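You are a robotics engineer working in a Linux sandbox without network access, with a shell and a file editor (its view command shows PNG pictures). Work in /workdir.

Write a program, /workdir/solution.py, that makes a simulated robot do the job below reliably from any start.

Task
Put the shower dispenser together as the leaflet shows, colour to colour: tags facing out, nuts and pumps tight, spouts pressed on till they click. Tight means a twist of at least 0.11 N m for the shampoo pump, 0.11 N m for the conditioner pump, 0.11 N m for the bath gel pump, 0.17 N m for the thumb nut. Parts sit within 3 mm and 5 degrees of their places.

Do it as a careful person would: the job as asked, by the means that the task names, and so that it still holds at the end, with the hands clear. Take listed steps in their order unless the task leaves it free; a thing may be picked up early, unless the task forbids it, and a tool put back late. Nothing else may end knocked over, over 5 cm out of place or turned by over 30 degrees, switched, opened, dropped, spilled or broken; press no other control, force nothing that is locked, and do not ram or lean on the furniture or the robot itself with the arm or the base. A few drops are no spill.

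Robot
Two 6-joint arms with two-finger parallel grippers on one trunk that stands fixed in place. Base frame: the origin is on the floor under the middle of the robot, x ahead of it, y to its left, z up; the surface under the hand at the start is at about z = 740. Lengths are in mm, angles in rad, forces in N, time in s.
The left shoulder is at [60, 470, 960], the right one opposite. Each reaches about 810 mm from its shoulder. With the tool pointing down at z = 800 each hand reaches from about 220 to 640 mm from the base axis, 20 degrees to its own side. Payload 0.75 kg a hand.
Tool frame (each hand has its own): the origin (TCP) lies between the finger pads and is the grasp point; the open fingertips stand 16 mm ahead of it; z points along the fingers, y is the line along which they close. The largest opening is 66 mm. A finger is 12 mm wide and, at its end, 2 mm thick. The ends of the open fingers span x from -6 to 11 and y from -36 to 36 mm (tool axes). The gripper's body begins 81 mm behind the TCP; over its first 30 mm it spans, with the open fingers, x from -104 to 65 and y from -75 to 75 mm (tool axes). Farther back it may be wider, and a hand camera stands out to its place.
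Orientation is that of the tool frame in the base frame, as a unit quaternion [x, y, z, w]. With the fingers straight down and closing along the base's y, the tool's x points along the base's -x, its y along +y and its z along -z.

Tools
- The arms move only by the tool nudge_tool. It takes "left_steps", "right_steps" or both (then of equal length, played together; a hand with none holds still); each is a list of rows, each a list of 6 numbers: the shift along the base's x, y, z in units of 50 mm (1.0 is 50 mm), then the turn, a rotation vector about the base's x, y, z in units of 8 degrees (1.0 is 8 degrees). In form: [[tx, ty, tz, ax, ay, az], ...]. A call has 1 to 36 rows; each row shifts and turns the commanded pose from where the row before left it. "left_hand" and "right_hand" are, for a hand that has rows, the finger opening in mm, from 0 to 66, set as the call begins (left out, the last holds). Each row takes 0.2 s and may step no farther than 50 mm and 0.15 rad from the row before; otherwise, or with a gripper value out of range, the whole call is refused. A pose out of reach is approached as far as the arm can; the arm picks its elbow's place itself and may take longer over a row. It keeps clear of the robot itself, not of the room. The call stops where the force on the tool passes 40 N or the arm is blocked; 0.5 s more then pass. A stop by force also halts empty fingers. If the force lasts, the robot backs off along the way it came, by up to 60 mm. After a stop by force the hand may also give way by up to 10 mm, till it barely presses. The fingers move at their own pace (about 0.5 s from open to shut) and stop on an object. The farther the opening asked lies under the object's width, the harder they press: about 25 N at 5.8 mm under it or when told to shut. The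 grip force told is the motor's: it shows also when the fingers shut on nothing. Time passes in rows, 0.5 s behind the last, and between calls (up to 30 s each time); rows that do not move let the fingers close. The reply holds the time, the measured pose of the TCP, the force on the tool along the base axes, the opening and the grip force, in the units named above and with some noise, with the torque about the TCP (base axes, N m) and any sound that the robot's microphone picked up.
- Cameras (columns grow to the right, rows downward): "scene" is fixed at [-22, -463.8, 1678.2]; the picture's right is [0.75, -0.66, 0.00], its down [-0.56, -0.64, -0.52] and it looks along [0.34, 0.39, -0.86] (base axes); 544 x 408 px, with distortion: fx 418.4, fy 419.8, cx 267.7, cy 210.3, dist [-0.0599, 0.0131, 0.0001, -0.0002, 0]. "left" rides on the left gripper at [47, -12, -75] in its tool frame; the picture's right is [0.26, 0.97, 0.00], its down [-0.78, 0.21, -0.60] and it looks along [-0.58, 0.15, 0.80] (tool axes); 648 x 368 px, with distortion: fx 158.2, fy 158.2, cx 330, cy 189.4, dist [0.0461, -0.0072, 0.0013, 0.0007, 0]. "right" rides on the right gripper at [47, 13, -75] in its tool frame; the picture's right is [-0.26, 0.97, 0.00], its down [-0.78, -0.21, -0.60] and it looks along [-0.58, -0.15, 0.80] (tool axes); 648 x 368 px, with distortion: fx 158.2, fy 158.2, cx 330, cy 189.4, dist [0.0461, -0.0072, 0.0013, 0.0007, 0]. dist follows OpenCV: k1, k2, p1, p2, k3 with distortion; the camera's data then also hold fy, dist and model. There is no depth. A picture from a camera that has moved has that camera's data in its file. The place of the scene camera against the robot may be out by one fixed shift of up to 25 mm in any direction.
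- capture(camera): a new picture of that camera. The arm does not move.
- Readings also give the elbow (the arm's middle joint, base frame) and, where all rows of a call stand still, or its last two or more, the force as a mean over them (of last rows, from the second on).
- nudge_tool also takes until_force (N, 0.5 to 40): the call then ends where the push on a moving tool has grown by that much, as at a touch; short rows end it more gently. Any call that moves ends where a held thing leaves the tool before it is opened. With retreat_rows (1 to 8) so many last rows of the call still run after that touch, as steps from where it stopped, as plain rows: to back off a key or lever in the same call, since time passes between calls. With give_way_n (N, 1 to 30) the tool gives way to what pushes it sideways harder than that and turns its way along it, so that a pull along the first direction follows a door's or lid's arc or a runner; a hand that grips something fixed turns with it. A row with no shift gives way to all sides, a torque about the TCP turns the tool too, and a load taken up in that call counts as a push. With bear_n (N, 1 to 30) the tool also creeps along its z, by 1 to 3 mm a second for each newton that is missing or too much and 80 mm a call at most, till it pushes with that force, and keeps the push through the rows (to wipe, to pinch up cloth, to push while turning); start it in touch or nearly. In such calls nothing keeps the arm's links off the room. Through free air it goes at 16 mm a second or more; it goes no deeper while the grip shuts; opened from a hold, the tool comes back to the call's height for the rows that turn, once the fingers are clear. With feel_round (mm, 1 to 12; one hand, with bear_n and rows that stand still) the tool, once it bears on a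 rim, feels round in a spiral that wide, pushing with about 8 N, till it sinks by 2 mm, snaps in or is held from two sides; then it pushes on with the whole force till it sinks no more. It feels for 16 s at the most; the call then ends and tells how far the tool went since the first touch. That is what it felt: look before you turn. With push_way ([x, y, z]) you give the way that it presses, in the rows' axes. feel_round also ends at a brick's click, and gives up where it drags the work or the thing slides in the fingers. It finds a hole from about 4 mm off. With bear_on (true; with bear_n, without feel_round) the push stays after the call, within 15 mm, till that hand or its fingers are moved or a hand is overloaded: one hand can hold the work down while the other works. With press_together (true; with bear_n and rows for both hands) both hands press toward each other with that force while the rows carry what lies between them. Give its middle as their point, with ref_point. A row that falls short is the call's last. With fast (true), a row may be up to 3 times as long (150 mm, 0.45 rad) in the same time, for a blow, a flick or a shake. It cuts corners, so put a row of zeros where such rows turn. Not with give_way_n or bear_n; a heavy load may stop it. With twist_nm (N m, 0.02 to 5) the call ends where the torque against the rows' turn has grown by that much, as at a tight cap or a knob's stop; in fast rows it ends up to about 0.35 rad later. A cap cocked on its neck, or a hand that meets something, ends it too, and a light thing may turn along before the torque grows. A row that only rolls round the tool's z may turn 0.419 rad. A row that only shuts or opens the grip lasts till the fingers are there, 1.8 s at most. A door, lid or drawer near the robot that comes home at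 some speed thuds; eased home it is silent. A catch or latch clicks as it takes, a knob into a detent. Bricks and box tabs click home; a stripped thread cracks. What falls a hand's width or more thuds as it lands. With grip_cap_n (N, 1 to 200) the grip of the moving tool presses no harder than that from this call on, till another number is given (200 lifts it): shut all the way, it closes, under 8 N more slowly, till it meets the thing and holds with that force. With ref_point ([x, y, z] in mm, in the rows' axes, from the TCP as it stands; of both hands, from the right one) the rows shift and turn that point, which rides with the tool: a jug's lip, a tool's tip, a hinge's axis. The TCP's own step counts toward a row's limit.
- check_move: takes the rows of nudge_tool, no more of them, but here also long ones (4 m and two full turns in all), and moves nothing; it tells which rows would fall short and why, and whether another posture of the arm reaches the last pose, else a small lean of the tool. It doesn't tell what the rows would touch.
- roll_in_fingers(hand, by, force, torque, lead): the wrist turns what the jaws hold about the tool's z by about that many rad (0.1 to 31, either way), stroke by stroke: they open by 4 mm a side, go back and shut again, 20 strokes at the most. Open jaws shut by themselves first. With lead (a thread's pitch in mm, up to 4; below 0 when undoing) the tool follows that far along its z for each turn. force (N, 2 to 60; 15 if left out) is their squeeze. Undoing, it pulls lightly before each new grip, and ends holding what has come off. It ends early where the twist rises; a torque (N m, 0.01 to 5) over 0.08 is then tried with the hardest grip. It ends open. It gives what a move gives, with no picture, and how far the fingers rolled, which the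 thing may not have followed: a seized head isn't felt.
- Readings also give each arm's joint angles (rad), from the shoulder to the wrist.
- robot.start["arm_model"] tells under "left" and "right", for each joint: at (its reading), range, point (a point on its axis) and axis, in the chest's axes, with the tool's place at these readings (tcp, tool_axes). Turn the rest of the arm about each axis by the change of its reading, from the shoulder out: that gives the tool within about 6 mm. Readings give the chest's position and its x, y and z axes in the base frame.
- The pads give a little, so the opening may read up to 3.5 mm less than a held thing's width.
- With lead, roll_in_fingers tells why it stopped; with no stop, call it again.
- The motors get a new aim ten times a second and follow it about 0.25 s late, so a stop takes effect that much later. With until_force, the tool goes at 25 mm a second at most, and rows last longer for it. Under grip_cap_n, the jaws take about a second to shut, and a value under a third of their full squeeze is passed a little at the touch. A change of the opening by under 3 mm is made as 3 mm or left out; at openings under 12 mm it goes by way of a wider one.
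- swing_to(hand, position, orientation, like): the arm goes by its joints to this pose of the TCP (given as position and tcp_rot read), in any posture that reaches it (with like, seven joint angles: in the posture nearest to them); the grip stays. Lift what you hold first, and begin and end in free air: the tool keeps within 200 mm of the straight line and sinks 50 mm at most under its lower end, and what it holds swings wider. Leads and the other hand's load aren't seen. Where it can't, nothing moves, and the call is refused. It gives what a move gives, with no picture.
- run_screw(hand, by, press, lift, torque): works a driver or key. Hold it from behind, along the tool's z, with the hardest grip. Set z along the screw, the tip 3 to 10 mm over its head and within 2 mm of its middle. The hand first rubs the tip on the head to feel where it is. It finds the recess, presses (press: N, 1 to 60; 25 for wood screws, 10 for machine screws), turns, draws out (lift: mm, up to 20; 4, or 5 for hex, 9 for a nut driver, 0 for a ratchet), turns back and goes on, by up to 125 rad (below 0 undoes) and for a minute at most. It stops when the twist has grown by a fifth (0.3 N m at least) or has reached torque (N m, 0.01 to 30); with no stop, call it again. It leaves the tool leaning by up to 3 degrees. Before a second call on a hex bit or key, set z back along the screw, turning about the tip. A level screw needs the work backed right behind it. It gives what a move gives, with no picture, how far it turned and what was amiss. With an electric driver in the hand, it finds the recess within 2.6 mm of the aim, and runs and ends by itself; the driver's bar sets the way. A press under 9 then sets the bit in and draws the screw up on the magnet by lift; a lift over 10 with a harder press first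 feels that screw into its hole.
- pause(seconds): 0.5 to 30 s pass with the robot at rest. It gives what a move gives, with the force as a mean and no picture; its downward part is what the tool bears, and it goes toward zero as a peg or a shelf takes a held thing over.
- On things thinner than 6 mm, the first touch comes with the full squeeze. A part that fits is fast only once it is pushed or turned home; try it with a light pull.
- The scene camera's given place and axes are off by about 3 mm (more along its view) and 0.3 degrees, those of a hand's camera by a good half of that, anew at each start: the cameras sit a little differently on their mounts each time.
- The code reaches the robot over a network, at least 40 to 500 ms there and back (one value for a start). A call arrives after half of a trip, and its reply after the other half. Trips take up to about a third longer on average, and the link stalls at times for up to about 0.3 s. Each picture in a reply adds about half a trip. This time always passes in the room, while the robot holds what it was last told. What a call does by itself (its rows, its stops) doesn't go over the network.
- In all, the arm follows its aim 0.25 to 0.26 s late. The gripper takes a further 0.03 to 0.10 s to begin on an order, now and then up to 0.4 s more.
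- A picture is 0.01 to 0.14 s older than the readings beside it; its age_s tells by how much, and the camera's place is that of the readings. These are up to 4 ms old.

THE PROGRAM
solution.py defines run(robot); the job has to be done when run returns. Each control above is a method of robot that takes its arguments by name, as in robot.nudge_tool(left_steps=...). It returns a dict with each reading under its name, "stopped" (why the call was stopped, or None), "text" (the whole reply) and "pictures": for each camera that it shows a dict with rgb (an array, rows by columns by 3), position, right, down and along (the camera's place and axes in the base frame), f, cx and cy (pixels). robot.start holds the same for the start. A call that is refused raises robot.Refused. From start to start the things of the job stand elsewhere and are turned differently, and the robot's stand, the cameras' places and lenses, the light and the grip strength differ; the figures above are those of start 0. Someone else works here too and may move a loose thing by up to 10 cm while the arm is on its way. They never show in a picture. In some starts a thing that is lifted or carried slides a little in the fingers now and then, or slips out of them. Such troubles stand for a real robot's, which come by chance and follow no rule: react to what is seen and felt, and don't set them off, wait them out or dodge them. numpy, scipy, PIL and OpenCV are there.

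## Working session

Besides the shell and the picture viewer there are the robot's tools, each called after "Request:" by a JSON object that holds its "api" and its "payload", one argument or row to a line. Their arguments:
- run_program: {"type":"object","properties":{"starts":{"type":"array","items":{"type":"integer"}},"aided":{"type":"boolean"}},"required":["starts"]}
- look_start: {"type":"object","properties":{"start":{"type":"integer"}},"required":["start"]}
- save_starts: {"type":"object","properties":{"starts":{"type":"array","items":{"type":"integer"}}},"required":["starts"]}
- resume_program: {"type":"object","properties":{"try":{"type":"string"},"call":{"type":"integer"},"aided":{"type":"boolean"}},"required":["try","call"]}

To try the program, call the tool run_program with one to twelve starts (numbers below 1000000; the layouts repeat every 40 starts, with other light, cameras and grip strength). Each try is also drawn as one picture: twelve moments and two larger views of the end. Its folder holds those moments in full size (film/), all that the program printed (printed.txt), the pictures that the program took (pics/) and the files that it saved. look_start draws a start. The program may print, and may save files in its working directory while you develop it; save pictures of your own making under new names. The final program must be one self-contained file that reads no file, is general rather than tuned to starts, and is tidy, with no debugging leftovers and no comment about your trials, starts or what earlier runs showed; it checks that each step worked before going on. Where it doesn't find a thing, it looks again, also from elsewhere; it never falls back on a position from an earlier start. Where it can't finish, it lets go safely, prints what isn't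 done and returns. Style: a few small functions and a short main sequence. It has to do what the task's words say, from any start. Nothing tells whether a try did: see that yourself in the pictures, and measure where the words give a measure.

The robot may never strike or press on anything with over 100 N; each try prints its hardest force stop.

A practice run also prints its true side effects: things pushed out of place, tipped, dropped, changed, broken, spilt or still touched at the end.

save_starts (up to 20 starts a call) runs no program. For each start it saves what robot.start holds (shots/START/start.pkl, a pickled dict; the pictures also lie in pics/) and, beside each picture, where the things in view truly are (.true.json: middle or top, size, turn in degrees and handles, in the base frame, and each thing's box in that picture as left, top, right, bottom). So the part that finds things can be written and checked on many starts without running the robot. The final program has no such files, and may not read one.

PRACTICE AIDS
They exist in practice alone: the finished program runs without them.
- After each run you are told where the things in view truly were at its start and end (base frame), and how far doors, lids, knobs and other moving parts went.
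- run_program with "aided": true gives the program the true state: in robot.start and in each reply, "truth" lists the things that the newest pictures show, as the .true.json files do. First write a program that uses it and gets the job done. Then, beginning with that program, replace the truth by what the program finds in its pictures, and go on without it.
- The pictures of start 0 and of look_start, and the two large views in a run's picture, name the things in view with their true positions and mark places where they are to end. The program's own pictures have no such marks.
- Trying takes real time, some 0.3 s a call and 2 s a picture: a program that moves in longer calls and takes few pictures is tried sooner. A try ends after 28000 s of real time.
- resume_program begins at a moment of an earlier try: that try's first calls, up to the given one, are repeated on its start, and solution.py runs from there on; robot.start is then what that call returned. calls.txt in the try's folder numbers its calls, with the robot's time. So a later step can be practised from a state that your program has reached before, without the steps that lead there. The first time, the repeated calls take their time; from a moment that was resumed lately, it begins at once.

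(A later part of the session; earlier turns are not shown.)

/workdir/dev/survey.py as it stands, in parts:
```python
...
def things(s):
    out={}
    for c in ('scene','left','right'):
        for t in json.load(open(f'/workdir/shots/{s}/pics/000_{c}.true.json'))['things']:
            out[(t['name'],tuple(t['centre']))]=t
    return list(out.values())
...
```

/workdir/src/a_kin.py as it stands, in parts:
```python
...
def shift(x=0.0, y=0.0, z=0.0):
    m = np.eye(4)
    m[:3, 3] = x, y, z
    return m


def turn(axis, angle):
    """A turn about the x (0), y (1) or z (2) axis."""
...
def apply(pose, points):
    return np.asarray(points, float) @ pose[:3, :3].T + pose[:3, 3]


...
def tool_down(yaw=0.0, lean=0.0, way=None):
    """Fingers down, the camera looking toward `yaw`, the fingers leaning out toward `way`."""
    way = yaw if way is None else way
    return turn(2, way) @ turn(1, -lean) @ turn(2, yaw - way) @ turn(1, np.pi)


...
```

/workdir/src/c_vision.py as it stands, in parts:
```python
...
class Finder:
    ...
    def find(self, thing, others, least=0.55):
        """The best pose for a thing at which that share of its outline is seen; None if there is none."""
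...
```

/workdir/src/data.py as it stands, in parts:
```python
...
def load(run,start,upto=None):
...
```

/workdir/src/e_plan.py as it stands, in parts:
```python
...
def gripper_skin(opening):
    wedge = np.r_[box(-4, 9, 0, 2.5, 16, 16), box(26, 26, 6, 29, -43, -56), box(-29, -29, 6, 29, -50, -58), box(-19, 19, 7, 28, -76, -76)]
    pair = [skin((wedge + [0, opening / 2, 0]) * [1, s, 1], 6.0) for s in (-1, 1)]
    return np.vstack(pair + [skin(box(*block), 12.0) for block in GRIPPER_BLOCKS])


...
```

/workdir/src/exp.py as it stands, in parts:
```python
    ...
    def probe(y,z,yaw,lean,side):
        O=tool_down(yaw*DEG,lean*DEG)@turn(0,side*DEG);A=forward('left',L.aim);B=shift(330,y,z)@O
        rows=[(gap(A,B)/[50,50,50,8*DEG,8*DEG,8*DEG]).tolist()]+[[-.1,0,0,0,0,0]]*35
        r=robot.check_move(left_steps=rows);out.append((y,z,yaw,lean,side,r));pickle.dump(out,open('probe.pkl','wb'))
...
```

```bash
cd /workdir; cat src/notes.py src/data.py src/exp.py src/show.py src/t_scan.py solution.py; cat old/src_v1/exp3.py
```

```text
import numpy as np,time
np.set_printoptions(precision=2,suppress=True,linewidth=200)
STATE=dict(f=None,t=0,n=0,pic=-1)
def note(*a):
    s=' '.join(f'{x:.2f}' if isinstance(x,(float,np.floating)) else str(x) for x in a)
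    if STATE['f']: print(f"[{STATE['n']} t{STATE['t']:.0f} p{STATE['pic']}]",s,file=STATE['f'],flush=True)
    else: print(s)
import pickle
class Logged:
    """wraps the robot; every call and its reply go to log.pkl"""
    def __init__(s,robot):
        s._r=robot;s.start=robot.start;s.Refused=robot.Refused;s.f=open('log.pkl','wb');STATE['f']=open('notes.txt','w');s.truth={}
        s._keep('start',{},robot.start)
    def _keep(s,name,kw,r):
        import cv2
        STATE['t']=r.get('time',STATE['t'])
        if name=='capture': STATE['pic']+=1
        out={k:v for k,v in r.items() if k not in('pictures','arm_model')}
        if name=='capture': out['pictures']={c:{**p,'rgb':cv2.imencode('.png',p['rgb'],[cv2.IMWRITE_PNG_COMPRESSION,1])[1]} for c,p in r['pictures'].items()}
        pickle.dump(dict(name=name,kw=kw,r=out,n=STATE['n'],extra=STATE.pop('extra',None)),s.f);s.f.flush()
        s.last=r
    def __getattr__(s,name):
        def call(**kw):
            r=getattr(s._r,name)(**kw);STATE['n']+=1;s._keep(name,kw,r);return r
        return call
def load(run,start=None):
    import glob,cv2
    f=open(glob.glob(f'/workdir/runs/{int(run):03d}_start{"*" if start is None else start}/log.pkl')[0],'rb');L=[]
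    try:
        while 1: L.append(pickle.load(f))
    except Exception: pass
    return L
def pics(L):
    out=[];r=None
    for l in L:
        if 'time' in l['r'] and 'left_position' in l['r']: r=l['r']
        if l['name']=='capture': c=l['kw']['camera'];out.append(dict(cam=c,raw=l['r']['pictures'][c],r=r,truth=l['r'].get('truth'),n=l['n'],extra=l['extra']))
    return out
def pic(s):
    import cv2
    return {**s['raw'],'rgb':cv2.imdecode(s['raw']['rgb'],1)}
import sys; sys.path.insert(0,'/workdir/dev')
from e_plan import *
import notes,pickle
COL={'shampoo':'green','conditioner':'pink','bath gel':'yellow'}
OTHER={}
def tl(t): return t['things'] if isinstance(t,dict) else (t or [])
def true_pose(t):
    k=t['name'].split()[-1];o={'holder':shift(z=-69),'refill':shift(z=-69),'tag':shift(z=-17),'plate':shift(z=-3),'nut':shift(z=-6),'pump':shift(z=37),'spout':shift(0,13,-10),'stand':shift(z=-60)}[k]
    return shift(*t['centre'])@turn(2,t['yaw']*DEG)@turn(0,t['tilt']*DEG*(t['tilt']>20))@o
@lru_cache(None)
def true_model(name):
    k=name.split()[-1];c=COL.get(name[:-len(k)-1]);f=globals()[k+'_shape'];return Model(f(c) if c else f(),2.5 if k=='holder' else 1.2)
class FakeArm:
    def __init__(s,side,cal): s.side=side;s.calibration=cal
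def jq(side,r): return np.delete(r[side+"_joint angles"],2)*([1]*6 if side=="right" else [-1,1,1,-1,1,-1])
def load(run,start,upto=None):
    S=notes.pics(notes.load(run,start))[:upto];cal=Calibration();arms={s:FakeArm(s,cal) for s in('left','right')};P=[];T={}
    for s in S:
        p=Picture(notes.pic(s));p.cam=s['cam'];p.r=s['r'];P.append(p);p.truth=tl(s['truth'])
        for t in p.truth:
            if t['name'].split()[-1] in('holder','refill','tag','plate','nut','pump','spout'): T[(t['name'],*t['centre'])]=t
            elif t['name'] not in OTHER: OTHER[t['name']]=t
    for side,a in arms.items():
        m=[inv(forward(side,jq(side,p.r)))@p.given for p in P if p.cam==side]
        if m: a.mount=moved(m[0],np.median([gap(m[0],x) for x in m],0))
    for p in P:
        if p.cam!='scene':
            p.arm=arms[p.cam];p.q=inverse(p.cam,p.given@inv(p.arm.mount));p.opening=p.r[p.cam+'_gripper_width'];p.screens=[(fingers(round(p.opening)),inv(p.arm.mount))]
    return P,list(T.values()),cal,arms
def calibrated(run,start):
    P,T,cal,arms=load(run,start);import os;f=f'/workdir/view/cal_{run}_{start}.npy'
    if os.path.exists(f): cal.x=np.load(f)
    else:
        H=true_pose([t for t in T if 'holder' in t['name']][0]);cal.loosen_holder(.5,H)
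        for side,a in arms.items():
            ps=[p for p in P if p.cam==side]
            for p in (ps[0],ps[5],ps[6],ps[7]):
                fit=Fit([(p,np.eye(4),[])],fingers(round(p.opening)),inv(cal.mount(a)),[1.5]*3+[.003]*3,(10,6,4,3,2));cal.learn(lambda x:inv(cal.mount(a,x)),fit)
            for k,p in enumerate(ps[6:]+ps[:6]):
                p.screens=[(fingers(round(p.opening)),inv(cal.mount(a)))];ex=lambda x:inv(cal.camera(a,p.q,x))@cal.holder(x);wide=k<3
                fit=max((Fit([(p,np.eye(4),None)],HOLDER,ex(None)@shift(dx,dy),[10,10,10,.06,.06,.06],(10,8,6,4,3,2) if wide else (6,4,3,2)) for dx,dy in ([(0,0),(12,0),(-12,0),(0,12),(0,-12)] if wide else [(0,0)])),key=lambda f:f.share)
                if fit.share>.55 and fit.count>100: cal.learn(ex,fit)
                else: note('bad',fit.share,fit.count)
        np.save(f,cal.x)
    for p in P:
        if p.cam!='scene': p.pose=cal.camera(p.arm,p.q);p.screens=[(fingers(round(p.opening)),inv(cal.mount(p.arm)))]
        else: p.pose=p.given
    return P,T,cal,arms
STARTS=[31,18,1,9,23,26,29,34,38,14,20,22]
if __name__=='__main__':
    for s in STARTS:
        notes.STATE['f']=open(f'/tmp/cal{s}.txt','w');P,T,cal,arms=calibrated(30,s)
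        for side in arms: x=cal.state(side);print(s,x[0]/DEG,x[1,1:5]/DEG,x[2]/UNITS,x[3]/UNITS)
from e_plan import *
import pickle
def run(robot):
    cal=Calibration();L,R=[Arm(robot,s,cal) for s in('left','right')]
    for a in(L,R): a.follow(a.sweep(a.q,home(a)))
    L.follow(L.sweep(L.q,L.joints(shift(380,250,900)@tool_down())),opening=60);out=[]
    def probe(y,z,yaw,lean,side):
        O=tool_down(yaw*DEG,lean*DEG)@turn(0,side*DEG);A=forward('left',L.aim);B=shift(330,y,z)@O
        rows=[(gap(A,B)/[50,50,50,8*DEG,8*DEG,8*DEG]).tolist()]+[[-.1,0,0,0,0,0]]*35
        r=robot.check_move(left_steps=rows);out.append((y,z,yaw,lean,side,r));pickle.dump(out,open('probe.pkl','wb'))
    for z in(764,790,830,870):
        for yaw in(0,-45,-90,-135,-180,90): probe(200,z,yaw,0,0)
    for yaw in(0,-45,-90,-135,90):
        for lean in(-40,-20,20,40): probe(200,764,yaw,lean,0)
    for side in(-20,-10,10,20): probe(200,764,-90,0,side)
    for y in(0,290,380,470): probe(y,764,-90,0,0);probe(y,764,0,0,0)
import sys; sys.path.insert(0,'/workdir/dev')
from c_vision import *
from mont import mont
import notes
def draw(p,items,scale=2,gamma=.7,rgb=None):
    im=cv2.resize((255*((p.rgb if rgb is None else rgb)[...,::-1]/255)**gamma).astype(np.uint8),None,fx=scale,fy=scale,interpolation=cv2.INTER_CUBIC)
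    for it in items:
        model,M=it[:2];col=it[2] if len(it)>2 else (0,0,255)
        _,uv,_,_=visible_outline(p,model,M,it[3] if len(it)>3 else None)
        for u,v in (uv+.5)*scale: im[int(v),int(u)]=col
    return im
if __name__=='__main__':
    # show.py RUN[_START] cols scale ids
    a=sys.argv;rs=a[1].split('_');P=notes.pics(notes.load(*rs));ids=[int(i) for i in a[4:]]
    mont([(255*(notes.pic(P[i])['rgb'][...,::-1]/255)**.8).astype(np.uint8) for i in ids],int(a[2]),'/workdir/view/a.png',float(a[3]),True,[str(i) for i in ids])
from data import *
import time
NAME={v:k for k,v in COL.items()}
def make():
    return ([Holder('dispenser holder'),Leaflet('leaflet'),Roll('roll'),PumpStand('pump stand'),Plate('lock plate'),TagStand('tag stand')]+[K(NAME[c]+' '+K.__name__.lower(),None,c) for K in(Refill,Pump,Spout,Tag) for c in BAY]+[Nut('thumb nut'),Nut('thumb nut')])
def err(T,name,pose):
    c=[true_pose(t) for t in T if t['name']==name];return min([norm((M-pose)[:2,3]) for M in c],default=-1)
if __name__=='__main__':
  for s in map(int,sys.argv[1:]):
    P,T,cal,arms=calibrated(30,s);th=make();t0=time.time();H=true_pose([t for t in T if 'holder' in t['name']][0])
    F=Finder(P[1:],[p.pose for p in P[1:]]);out=[];notes.STATE['f']=open(f'/tmp/n{s}','w')
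    for least in(.65,.45):
      for t in th:
        if t.pose is not None: continue
        M=F.find(t,[o for o in th if o.pose is not None],least)
        if M is None: out.append('!'+t.name[::3]);continue
        t.pose=M;F.rule_out(t);e=err(T,t.name,M);out.append(t.name.split()[-1][:2]+f'{F.last[0]*100:.0f}/{F.last[1]*100:.0f}'+(f'[{e:.0f}]' if e>5 else ''))
    print(s,*out,round(time.time()-t0));pickle.dump([(t.name,t.pose) for t in th],open(f'/workdir/view/found_{s}.pkl','wb'))
import sys; sys.path.insert(0,'/workdir/src')
import notes, traceback
def run(robot):
    import exp
    try: exp.run(notes.Logged(robot))
    except Exception: notes.note(traceback.format_exc())
from exp2 import *
def roll(arm,by,step=.4,quiet=False,**o):
    n=int(abs(by)/step)+1;z=forward(arm.side,arm.aim)[:3,2]
    if 'opening' in o: o[arm.side+'_hand']=o.pop('opening')
    q0=arm.q.copy();still=o.pop('still',0)
    arm.take(arm.robot.nudge_tool(**{arm.side+'_steps':[[0,0,0,*(z*by/n/8/DEG)]]*n+[[0]*6]*still},**o));arm.aim[5]+=by
    if arm.reply['stopped']: arm.aim=arm.q+arm.sag(arm.q)+arm.slack[:,0]
    if not quiet: note('roll',by,(arm.q-q0)[5],arm.tool()[:3,3],arm.opening,arm.grip,*force(arm))
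def arc(arm,N,grip,a0,a1,step,**o):
    n=int(abs(a1-a0)/step)+1
    arm.follow([arm.joints(N@turn(2,a)@grip) for a in np.linspace(a0,a1,n+1)[1:]],**o)
def nutyaw(arm,k=0,name='thumb nut'):
    arm.robot.capture(camera=arm.side);return truth(arm.robot,name)[k]
def rest(arm,q=None,**o):
    q=arm.q if q is None else q
    arm.heading=np.zeros(6);arm.send([q+arm.sag(q)+arm.slack[:,0]]*2,**o)
def swing(arm,N,grip,a0,a1,step=.14,**o):
    n=int(abs(a1-a0)/step)+1
    Q=[arm.joints(N@turn(2,a)@grip) for a in np.linspace(a0,a1,n+1)];aims=[]
    for a,b in zip(Q,Q[1:]):
        arm.heading=np.clip((b-a)/abs(a1-a0)*n/.02,-1,1);aims.append(b+arm.sag(b)+arm.slack[:,0]+arm.slack[:,1]*arm.heading*arm.play(b))
    arm.send(aims,**o)
def lying(c,head,tilt=83): return shift(*c)@turn(2,head)@turn(1,tilt*DEG)@shift(z=37)
def findpump(w,arm,t):
    c=np.array(TR[t.name]['centre']);a=az(arm,c);travel(w,arm,shift(c[0]-50*np.cos(a),c[1]-50*np.sin(a),900)@tool_down(a),66)
    p=arm.look();c,yaw,tilt=truth(arm.robot,t.name)[0];C=inv(arm.calibration.camera(arm,p.q))
    f=max((Fit([(p,C,None)],t.model,lying(c,h,tilt),(2,5,5,.15,.03,.001),(8,6,4,3,2)) for h in np.arange(18)*20*DEG),key=lambda f:f.share);t.pose=f.pose
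    note('pump',f.share,f.count,f.pose[:3,3],f.pose[:3,2],np.arctan2(f.pose[1,2],f.pose[0,2])/DEG,yaw)
def screw(w,arm,N,grip,lo,hi,name,wide,twist,lead,strokes,a):
    for k in range(strokes):
        swing(arm,N,grip,a,hi);arm.settle(N@turn(2,hi)@grip,1.2);rest(arm,opening=0);y0=nutyaw(arm,0,name);a=lo
        try: swing(arm,N,grip,hi,lo,twist_nm=twist);st=0
        except Trouble: st=1;a=yaw_of(inv(N)@arm.tool()@inv(grip))
        note('stroke',a,y0,nutyaw(arm,0,name),arm.opening,gap(N@turn(2,a)@grip,arm.tool())/U,*force(arm));rest(arm,opening=wide);N=shift(z=-lead*(hi-a)/2/np.pi)@N
        if st: break
    return N,a
```

```bash
cd /workdir; python3 - <<'E'
import pickle,re
P=pickle.load(open('runs/031_start22/probe.pkl','rb'))
print(len(P))
for y,z,yaw,lean,side,r in P:
    t=r.get('left hand would fall short')
    if t is None: print(y,z,yaw,lean,side,'ok')
    else:
        m=re.search(r'row (\d+)',t); why=t[t.find('('):][:90]
        print(y,z,yaw,lean,side,'x=',330-5*(int(m.group(1))-1),why)
E
```

```text
56
200 764 0 0 0 x= 230 (row 21: the arm would meet the robot's body; short by 5.0 mm and 0.0 rad; no clear postur
200 764 -45 0 0 x= 235 (row 20: the arm would meet the robot's body; short by 5.0 mm and 0.0 rad; no clear postur
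200 764 -90 0 0 x= 245 (row 18: the arm would meet the robot's body; short by 7.0 mm and 0.0 rad; no clear postur
200 764 -135 0 0 x= 235 (row 20: the arm would meet the robot's body; short by 8.0 mm and 0.0 rad; no clear postur
200 764 -180 0 0 x= 330 (row 1: joint 6 at its end (1 is at the shoulder); short by 41.0 mm and 0.803 rad; no clea
200 764 90 0 0 x= 245 (row 18: the arm would meet the robot's body; short by 6.0 mm and 0.0 rad; no clear postur
200 790 0 0 0 x= 200 (row 27: the arm would meet the robot's body; short by 4.0 mm and 0.0 rad; no clear postur
200 790 -45 0 0 x= 230 (row 21: the arm would meet the robot's body; short by 6.0 mm and 0.0 rad; no clear postur
200 790 -90 0 0 x= 230 (row 21: the arm would meet the robot's body; short by 4.0 mm and 0.0 rad; no clear postur
200 790 -135 0 0 x= 230 (row 21: the arm would meet the robot's body; short by 5.0 mm and 0.0 rad; no clear postur
200 790 -180 0 0 x= 330 (row 1: joint 6 at its end (1 is at the shoulder); short by 35.0 mm and 0.803 rad; no clea
200 790 90 0 0 x= 230 (row 21: the arm would meet the robot's body; short by 4.0 mm and 0.0 rad; no clear postur
200 830 0 0 0 x= 185 (row 30: the arm would meet the robot's body; short by 6.0 mm and 0.0 rad; no clear postur
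200 830 -45 0 0 x= 210 (row 25: the arm would meet the robot's body; short by 6.0 mm and 0.0 rad; no clear postur
200 830 -90 0 0 x= 215 (row 24: the arm would meet the robot's body; short by 4.0 mm and 0.0 rad; no clear postur
200 830 -135 0 0 x= 210 (row 25: the arm would meet the robot's body; short by 4.0 mm and 0.0 rad; no clear postur
200 830 -180 0 0 x= 330 (row 1: joint 6 at its end (1 is at the shoulder); short by 28.0 mm and 0.803 rad; no clea
200 830 90 0 0 x= 215 (row 24: the arm would meet the robot's body; short by 4.0 mm and 0.0 rad; no clear postur
200 870 0 0 0 ok
200 870 -45 0 0 ok
200 870 -90 0 0 ok
200 870 -135 0 0 ok
200 870 -180 0 0 x= 330 (row 1: joint 6 at its end (1 is at the shoulder); short by 23.0 mm and 0.803 rad; another
200 870 90 0 0 ok
200 764 0 -40 0 x= 180 (row 31: the arm would meet the robot's body; short by 6.0 mm and 0.0 rad; no clear postur
200 764 0 -20 0 x= 185 (row 30: the arm would meet the robot's body; short by 3.0 mm and 0.0 rad; no clear postur
200 764 0 20 0 x= 260 (row 15: the arm would meet the robot's body; short by 7.0 mm and 0.0 rad; no clear postur
200 764 0 40 0 x= 275 (row 12: the arm would meet the robot's body; short by 5.0 mm and 0.0 rad; no clear postur
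200 764 -45 -40 0 x= 205 (row 26: the arm would meet the robot's body; short by 6.0 mm and 0.0 rad; no clear postur
200 764 -45 -20 0 x= 220 (row 23: the arm would meet the robot's body; short by 4.0 mm and 0.0 rad; no clear postur
200 764 -45 20 0 x= 255 (row 16: the arm would meet the robot's body; short by 6.0 mm and 0.0 rad; no clear postur
200 764 -45 40 0 x= 330 (row 1: the arm can't take that pose from this posture; short by 44.0 mm and 0.279 rad; no
200 764 -90 -40 0 x= 250 (row 17: the arm would meet the robot's body; short by 3.0 mm and 0.0 rad; no clear postur
200 764 -90 -20 0 x= 245 (row 18: the arm would meet the robot's body; short by 8.0 mm and 0.0 rad; no clear postur
200 764 -90 20 0 x= 245 (row 18: the arm would meet the robot's body; short by 8.0 mm and 0.0 rad; no clear postur
200 764 -90 40 0 x= 250 (row 17: the arm would meet the robot's body; short by 3.0 mm and 0.0 rad; no clear postur
200 764 -135 -40 0 x= 300 (row 7: the arm would meet the robot's body; short by 7.0 mm and 0.0 rad; no clear posture
200 764 -135 -20 0 x= 290 (row 9: the arm would meet the robot's body; short by 5.0 mm and 0.0 rad; no clear posture
200 764 -135 20 0 x= 220 (row 23: the arm would meet the robot's body; short by 3.0 mm and 0.0 rad; no clear postur
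200 764 -135 40 0 x= 205 (row 26: the arm would meet the robot's body; short by 7.0 mm and 0.0 rad; no clear postur
200 764 90 -40 0 x= 250 (row 17: the arm would meet the robot's body; short by 3.0 mm and 0.0 rad; no clear postur
200 764 90 -20 0 x= 245 (row 18: the arm would meet the robot's body; short by 8.0 mm and 0.0 rad; no clear postur
200 764 90 20 0 x= 245 (row 18: the arm would meet the robot's body; short by 8.0 mm and 0.0 rad; no clear postur
200 764 90 40 0 x= 250 (row 17: the arm would meet the robot's body; short by 3.0 mm and 0.0 rad; no clear postur
200 764 -90 0 -20 x= 275 (row 12: the arm would meet the robot's body; short by 7.0 mm and 0.0 rad; no clear postur
200 764 -90 0 -10 x= 260 (row 15: the arm would meet the robot's body; short by 7.0 mm and 0.0 rad; no clear postur
200 764 -90 0 10 x= 220 (row 23: the arm would meet the robot's body; short by 6.0 mm and 0.0 rad; no clear postur
200 764 -90 0 20 x= 210 (row 25: the arm would meet the robot's body; short by 7.0 mm and 0.0 rad; no clear postur
0 764 -90 0 0 x= 245 (row 18: the arm would meet the robot's body; short by 7.0 mm and 0.0 rad; no clear postur
0 764 0 0 0 x= 230 (row 21: the arm would meet the robot's body; short by 5.0 mm and 0.0 rad; no clear postur
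290 764 -90 0 0 x= 245 (row 18: the arm would meet the robot's body; short by 7.0 mm and 0.0 rad; no clear postur
290 764 0 0 0 x= 230 (row 21: the arm would meet the robot's body; short by 5.0 mm and 0.0 rad; no clear postur
380 764 -90 0 0 x= 245 (row 18: the arm would meet the robot's body; short by 7.0 mm and 0.0 rad; no clear postur
380 764 0 0 0 x= 230 (row 21: the arm would meet the robot's body; short by 5.0 mm and 0.0 rad; no clear postur
470 764 -90 0 0 x= 245 (row 18: the arm would meet the robot's body; short by 7.0 mm and 0.0 rad; no clear postur
470 764 0 0 0 x= 230 (row 21: the arm would meet the robot's body; short by 5.0 mm and 0.0 rad; no clear postur
```

View /workdir/start0/pics/000_scene.png

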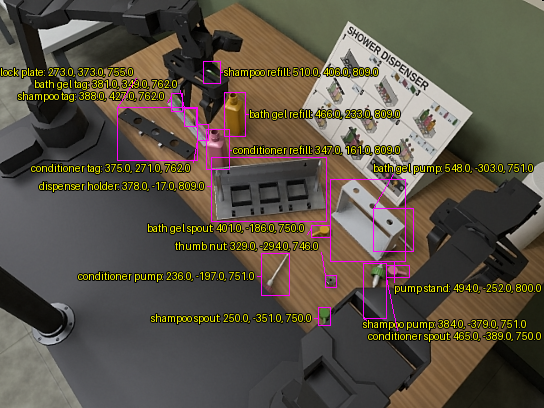

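```bash
cd /workdir/src; export OMP_NUM_THREADS=1 OPENBLAS_NUM_THREADS=1; python3 - <<'E'
import pickle,re
from e_plan import *
P=pickle.load(open('../runs/031_start22/probe.pkl','rb'))
out=[]
for y,z,yaw,lean,side,r in P[:48]:
    t=r.get('left hand would fall short')
    if t and 'body' in t:
        m=re.search(r'\(row (\d+).*?short by ([\d.]+)',t); x=330-5*(int(m.group(1))-1)+float(m.group(2))
        B=shift(x,y,z)@tool_down(yaw*DEG,lean*DEG)@turn(0,side*DEG)
        p=apply(B,gripper_skin(60)); d=np.hypot(np.maximum(p[:,0]-168,0),np.maximum(p[:,2]-833,0))
        out.append(f'{z},{yaw},{lean},{side}:{d.min():.0f}')
print(*out)
E
cat ../dev/survey.py | head -30; python3 - <<'E'
import sys; sys.path.insert(0,'/workdir/dev')
import survey
for t in survey.things(22): print(t)
E
```

```text
764,0,0,0:1 764,-45,0,0:6 764,-90,0,0:10 764,-135,0,0:10 764,90,0,0:9 790,0,0,0:10 790,-45,0,0:8 790,-90,0,0:7 790,-135,0,0:8 790,90,0,0:7 830,0,0,0:8 830,-45,0,0:10 830,-90,0,0:9 830,-135,0,0:9 830,90,0,0:9 764,0,-40,0:1 764,0,-20,0:6 764,0,20,0:5 764,0,40,0:1 764,-45,-40,0:7 764,-45,-20,0:7 764,-45,20,0:7 764,-90,-40,0:9 764,-90,-20,0:9 764,-90,20,0:9 764,-90,40,0:9 764,-135,-40,0:0 764,-135,-20,0:7 764,-135,20,0:6 764,-135,40,0:9 764,90,-40,0:9 764,90,-20,0:9 764,90,20,0:9 764,90,40,0:9 764,-90,0,-20:9 764,-90,0,-10:10 764,-90,0,10:7 764,-90,0,20:8
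import json,pickle,numpy as np
def things(s):
    out={}
    for c in ('scene','left','right'):
        for t in json.load(open(f'/workdir/shots/{s}/pics/000_{c}.true.json'))['things']:
            out[(t['name'],tuple(t['centre']))]=t
    return list(out.values())
if __name__=='__main__':
  for s in range(40):
    d=pickle.load(open(f'/workdir/shots/{s}/start.pkl','rb'))
    T=things(s)
    h=[t for t in T if t['name']=='dispenser holder'][0]
    st=[t for t in T if t['name']=='pump stand']
    lp=[t for t in T if t['name']=='lock plate'][0]
    p=d['pictures']['scene']
    print(s,len(T),'H',h['centre'],h['size'],h['yaw'],'nuts',sum(t['name']=='thumb nut' for t in T),'cam',p['position'].round(),round(p['f']),'LP',lp['centre'],lp['yaw'],lp['tilt'])
{'name': 'dispenser holder', 'centre': [343.0, 100.0, 809.0], 'size': [290.0, 110.0, 138.0], 'yaw': -90.0, 'tilt': 0, 'foot_top_z': [740.0, 878.0], 'box': [375, 13, 619, 139]}
{'name': 'shampoo refill', 'centre': [477.0, 303.0, 809.0], 'size': [46.0, 46.0, 138.0], 'yaw': -170.0, 'tilt': 0, 'foot_top_z': [740.0, 878.0], 'box': [524, 97, 638, 134]}
{'name': 'shampoo tag', 'centre': [310.0, 445.0, 762.0], 'size': [50.0, 5.0, 34.0], 'yaw': -65.0, 'tilt': 0, 'foot_top_z': [745.0, 779.0]}
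{'name': 'conditioner refill', 'centre': [490.0, 80.0, 809.0], 'size': [46.0, 46.0, 138.0], 'yaw': 157.0, 'tilt': 0, 'foot_top_z': [740.0, 878.0], 'box': [429, 139, 449, 142]}
{'name': 'conditioner tag', 'centre': [376.0, 304.0, 762.0], 'size': [50.0, 5.0, 34.0], 'yaw': -65.0, 'tilt': 0, 'foot_top_z': [745.0, 779.0], 'box': [543, 52, 585, 70]}
{'name': 'bath gel refill', 'centre': [458.0, 565.0, 809.0], 'size': [46.0, 46.0, 138.0], 'yaw': 131.0, 'tilt': 0, 'foot_top_z': [740.0, 878.0], 'box': [665, 55, 671, 72]}
{'name': 'bath gel tag', 'centre': [343.0, 374.0, 762.0], 'size': [50.0, 5.0, 34.0], 'yaw': -65.0, 'tilt': 0, 'foot_top_z': [745.0, 779.0], 'box': [590, -1, 652, 37]}
{'name': 'lock plate', 'centre': [200.0, 290.0, 755.0], 'size': [284.0, 44.0, 6.0], 'yaw': -88.0, 'tilt': 0, 'foot_top_z': [752.0, 758.0]}
{'name': 'shampoo pump', 'centre': [310.0, -77.0, 751.0], 'size': [33.0, 33.0, 146.0], 'yaw': 87.0, 'tilt': 83, 'foot_top_z': [726.0, 776.0], 'box': [356, 56, 376, 132]}
{'name': 'shampoo spout', 'centre': [339.0, -349.0, 750.0], 'size': [25.0, 51.0, 20.0], 'yaw': -45.0, 'tilt': 0, 'foot_top_z': [740.0, 760.0], 'box': [253, 144, 274, 157]}
{'name': 'conditioner pump', 'centre': [264.0, -6.0, 754.0], 'size': [33.0, 33.0, 146.0], 'yaw': -105.0, 'tilt': 87, 'foot_top_z': [734.0, 774.0], 'box': [388, -1, 411, 100]}
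{'name': 'conditioner spout', 'centre': [230.0, -192.0, 750.0], 'size': [25.0, 51.0, 20.0], 'yaw': -99.0, 'tilt': 0, 'foot_top_z': [740.0, 760.0], 'box': [297, 60, 309, 91]}
{'name': 'bath gel pump', 'centre': [412.0, -234.0, 753.0], 'size': [33.0, 33.0, 146.0], 'yaw': -113.0, 'tilt': 86, 'foot_top_z': [732.0, 775.0], 'box': [308, 133, 322, 184]}
{'name': 'bath gel spout', 'centre': [440.0, -78.0, 750.0], 'size': [25.0, 51.0, 20.0], 'yaw': -155.0, 'tilt': 0, 'foot_top_z': [740.0, 760.0], 'box': [364, 145, 382, 161]}
{'name': 'thumb nut', 'centre': [463.0, -13.0, 746.0], 'size': [25.0, 24.0, 12.0], 'yaw': -2.0, 'tilt': 0, 'foot_top_z': [740.0, 752.0]}
{'name': 'thumb nut', 'centre': [277.0, -143.0, 746.0], 'size': [25.0, 24.0, 12.0], 'yaw': 12.0, 'tilt': 0, 'foot_top_z': [740.0, 752.0], 'box': [325, 85, 337, 99]}
```

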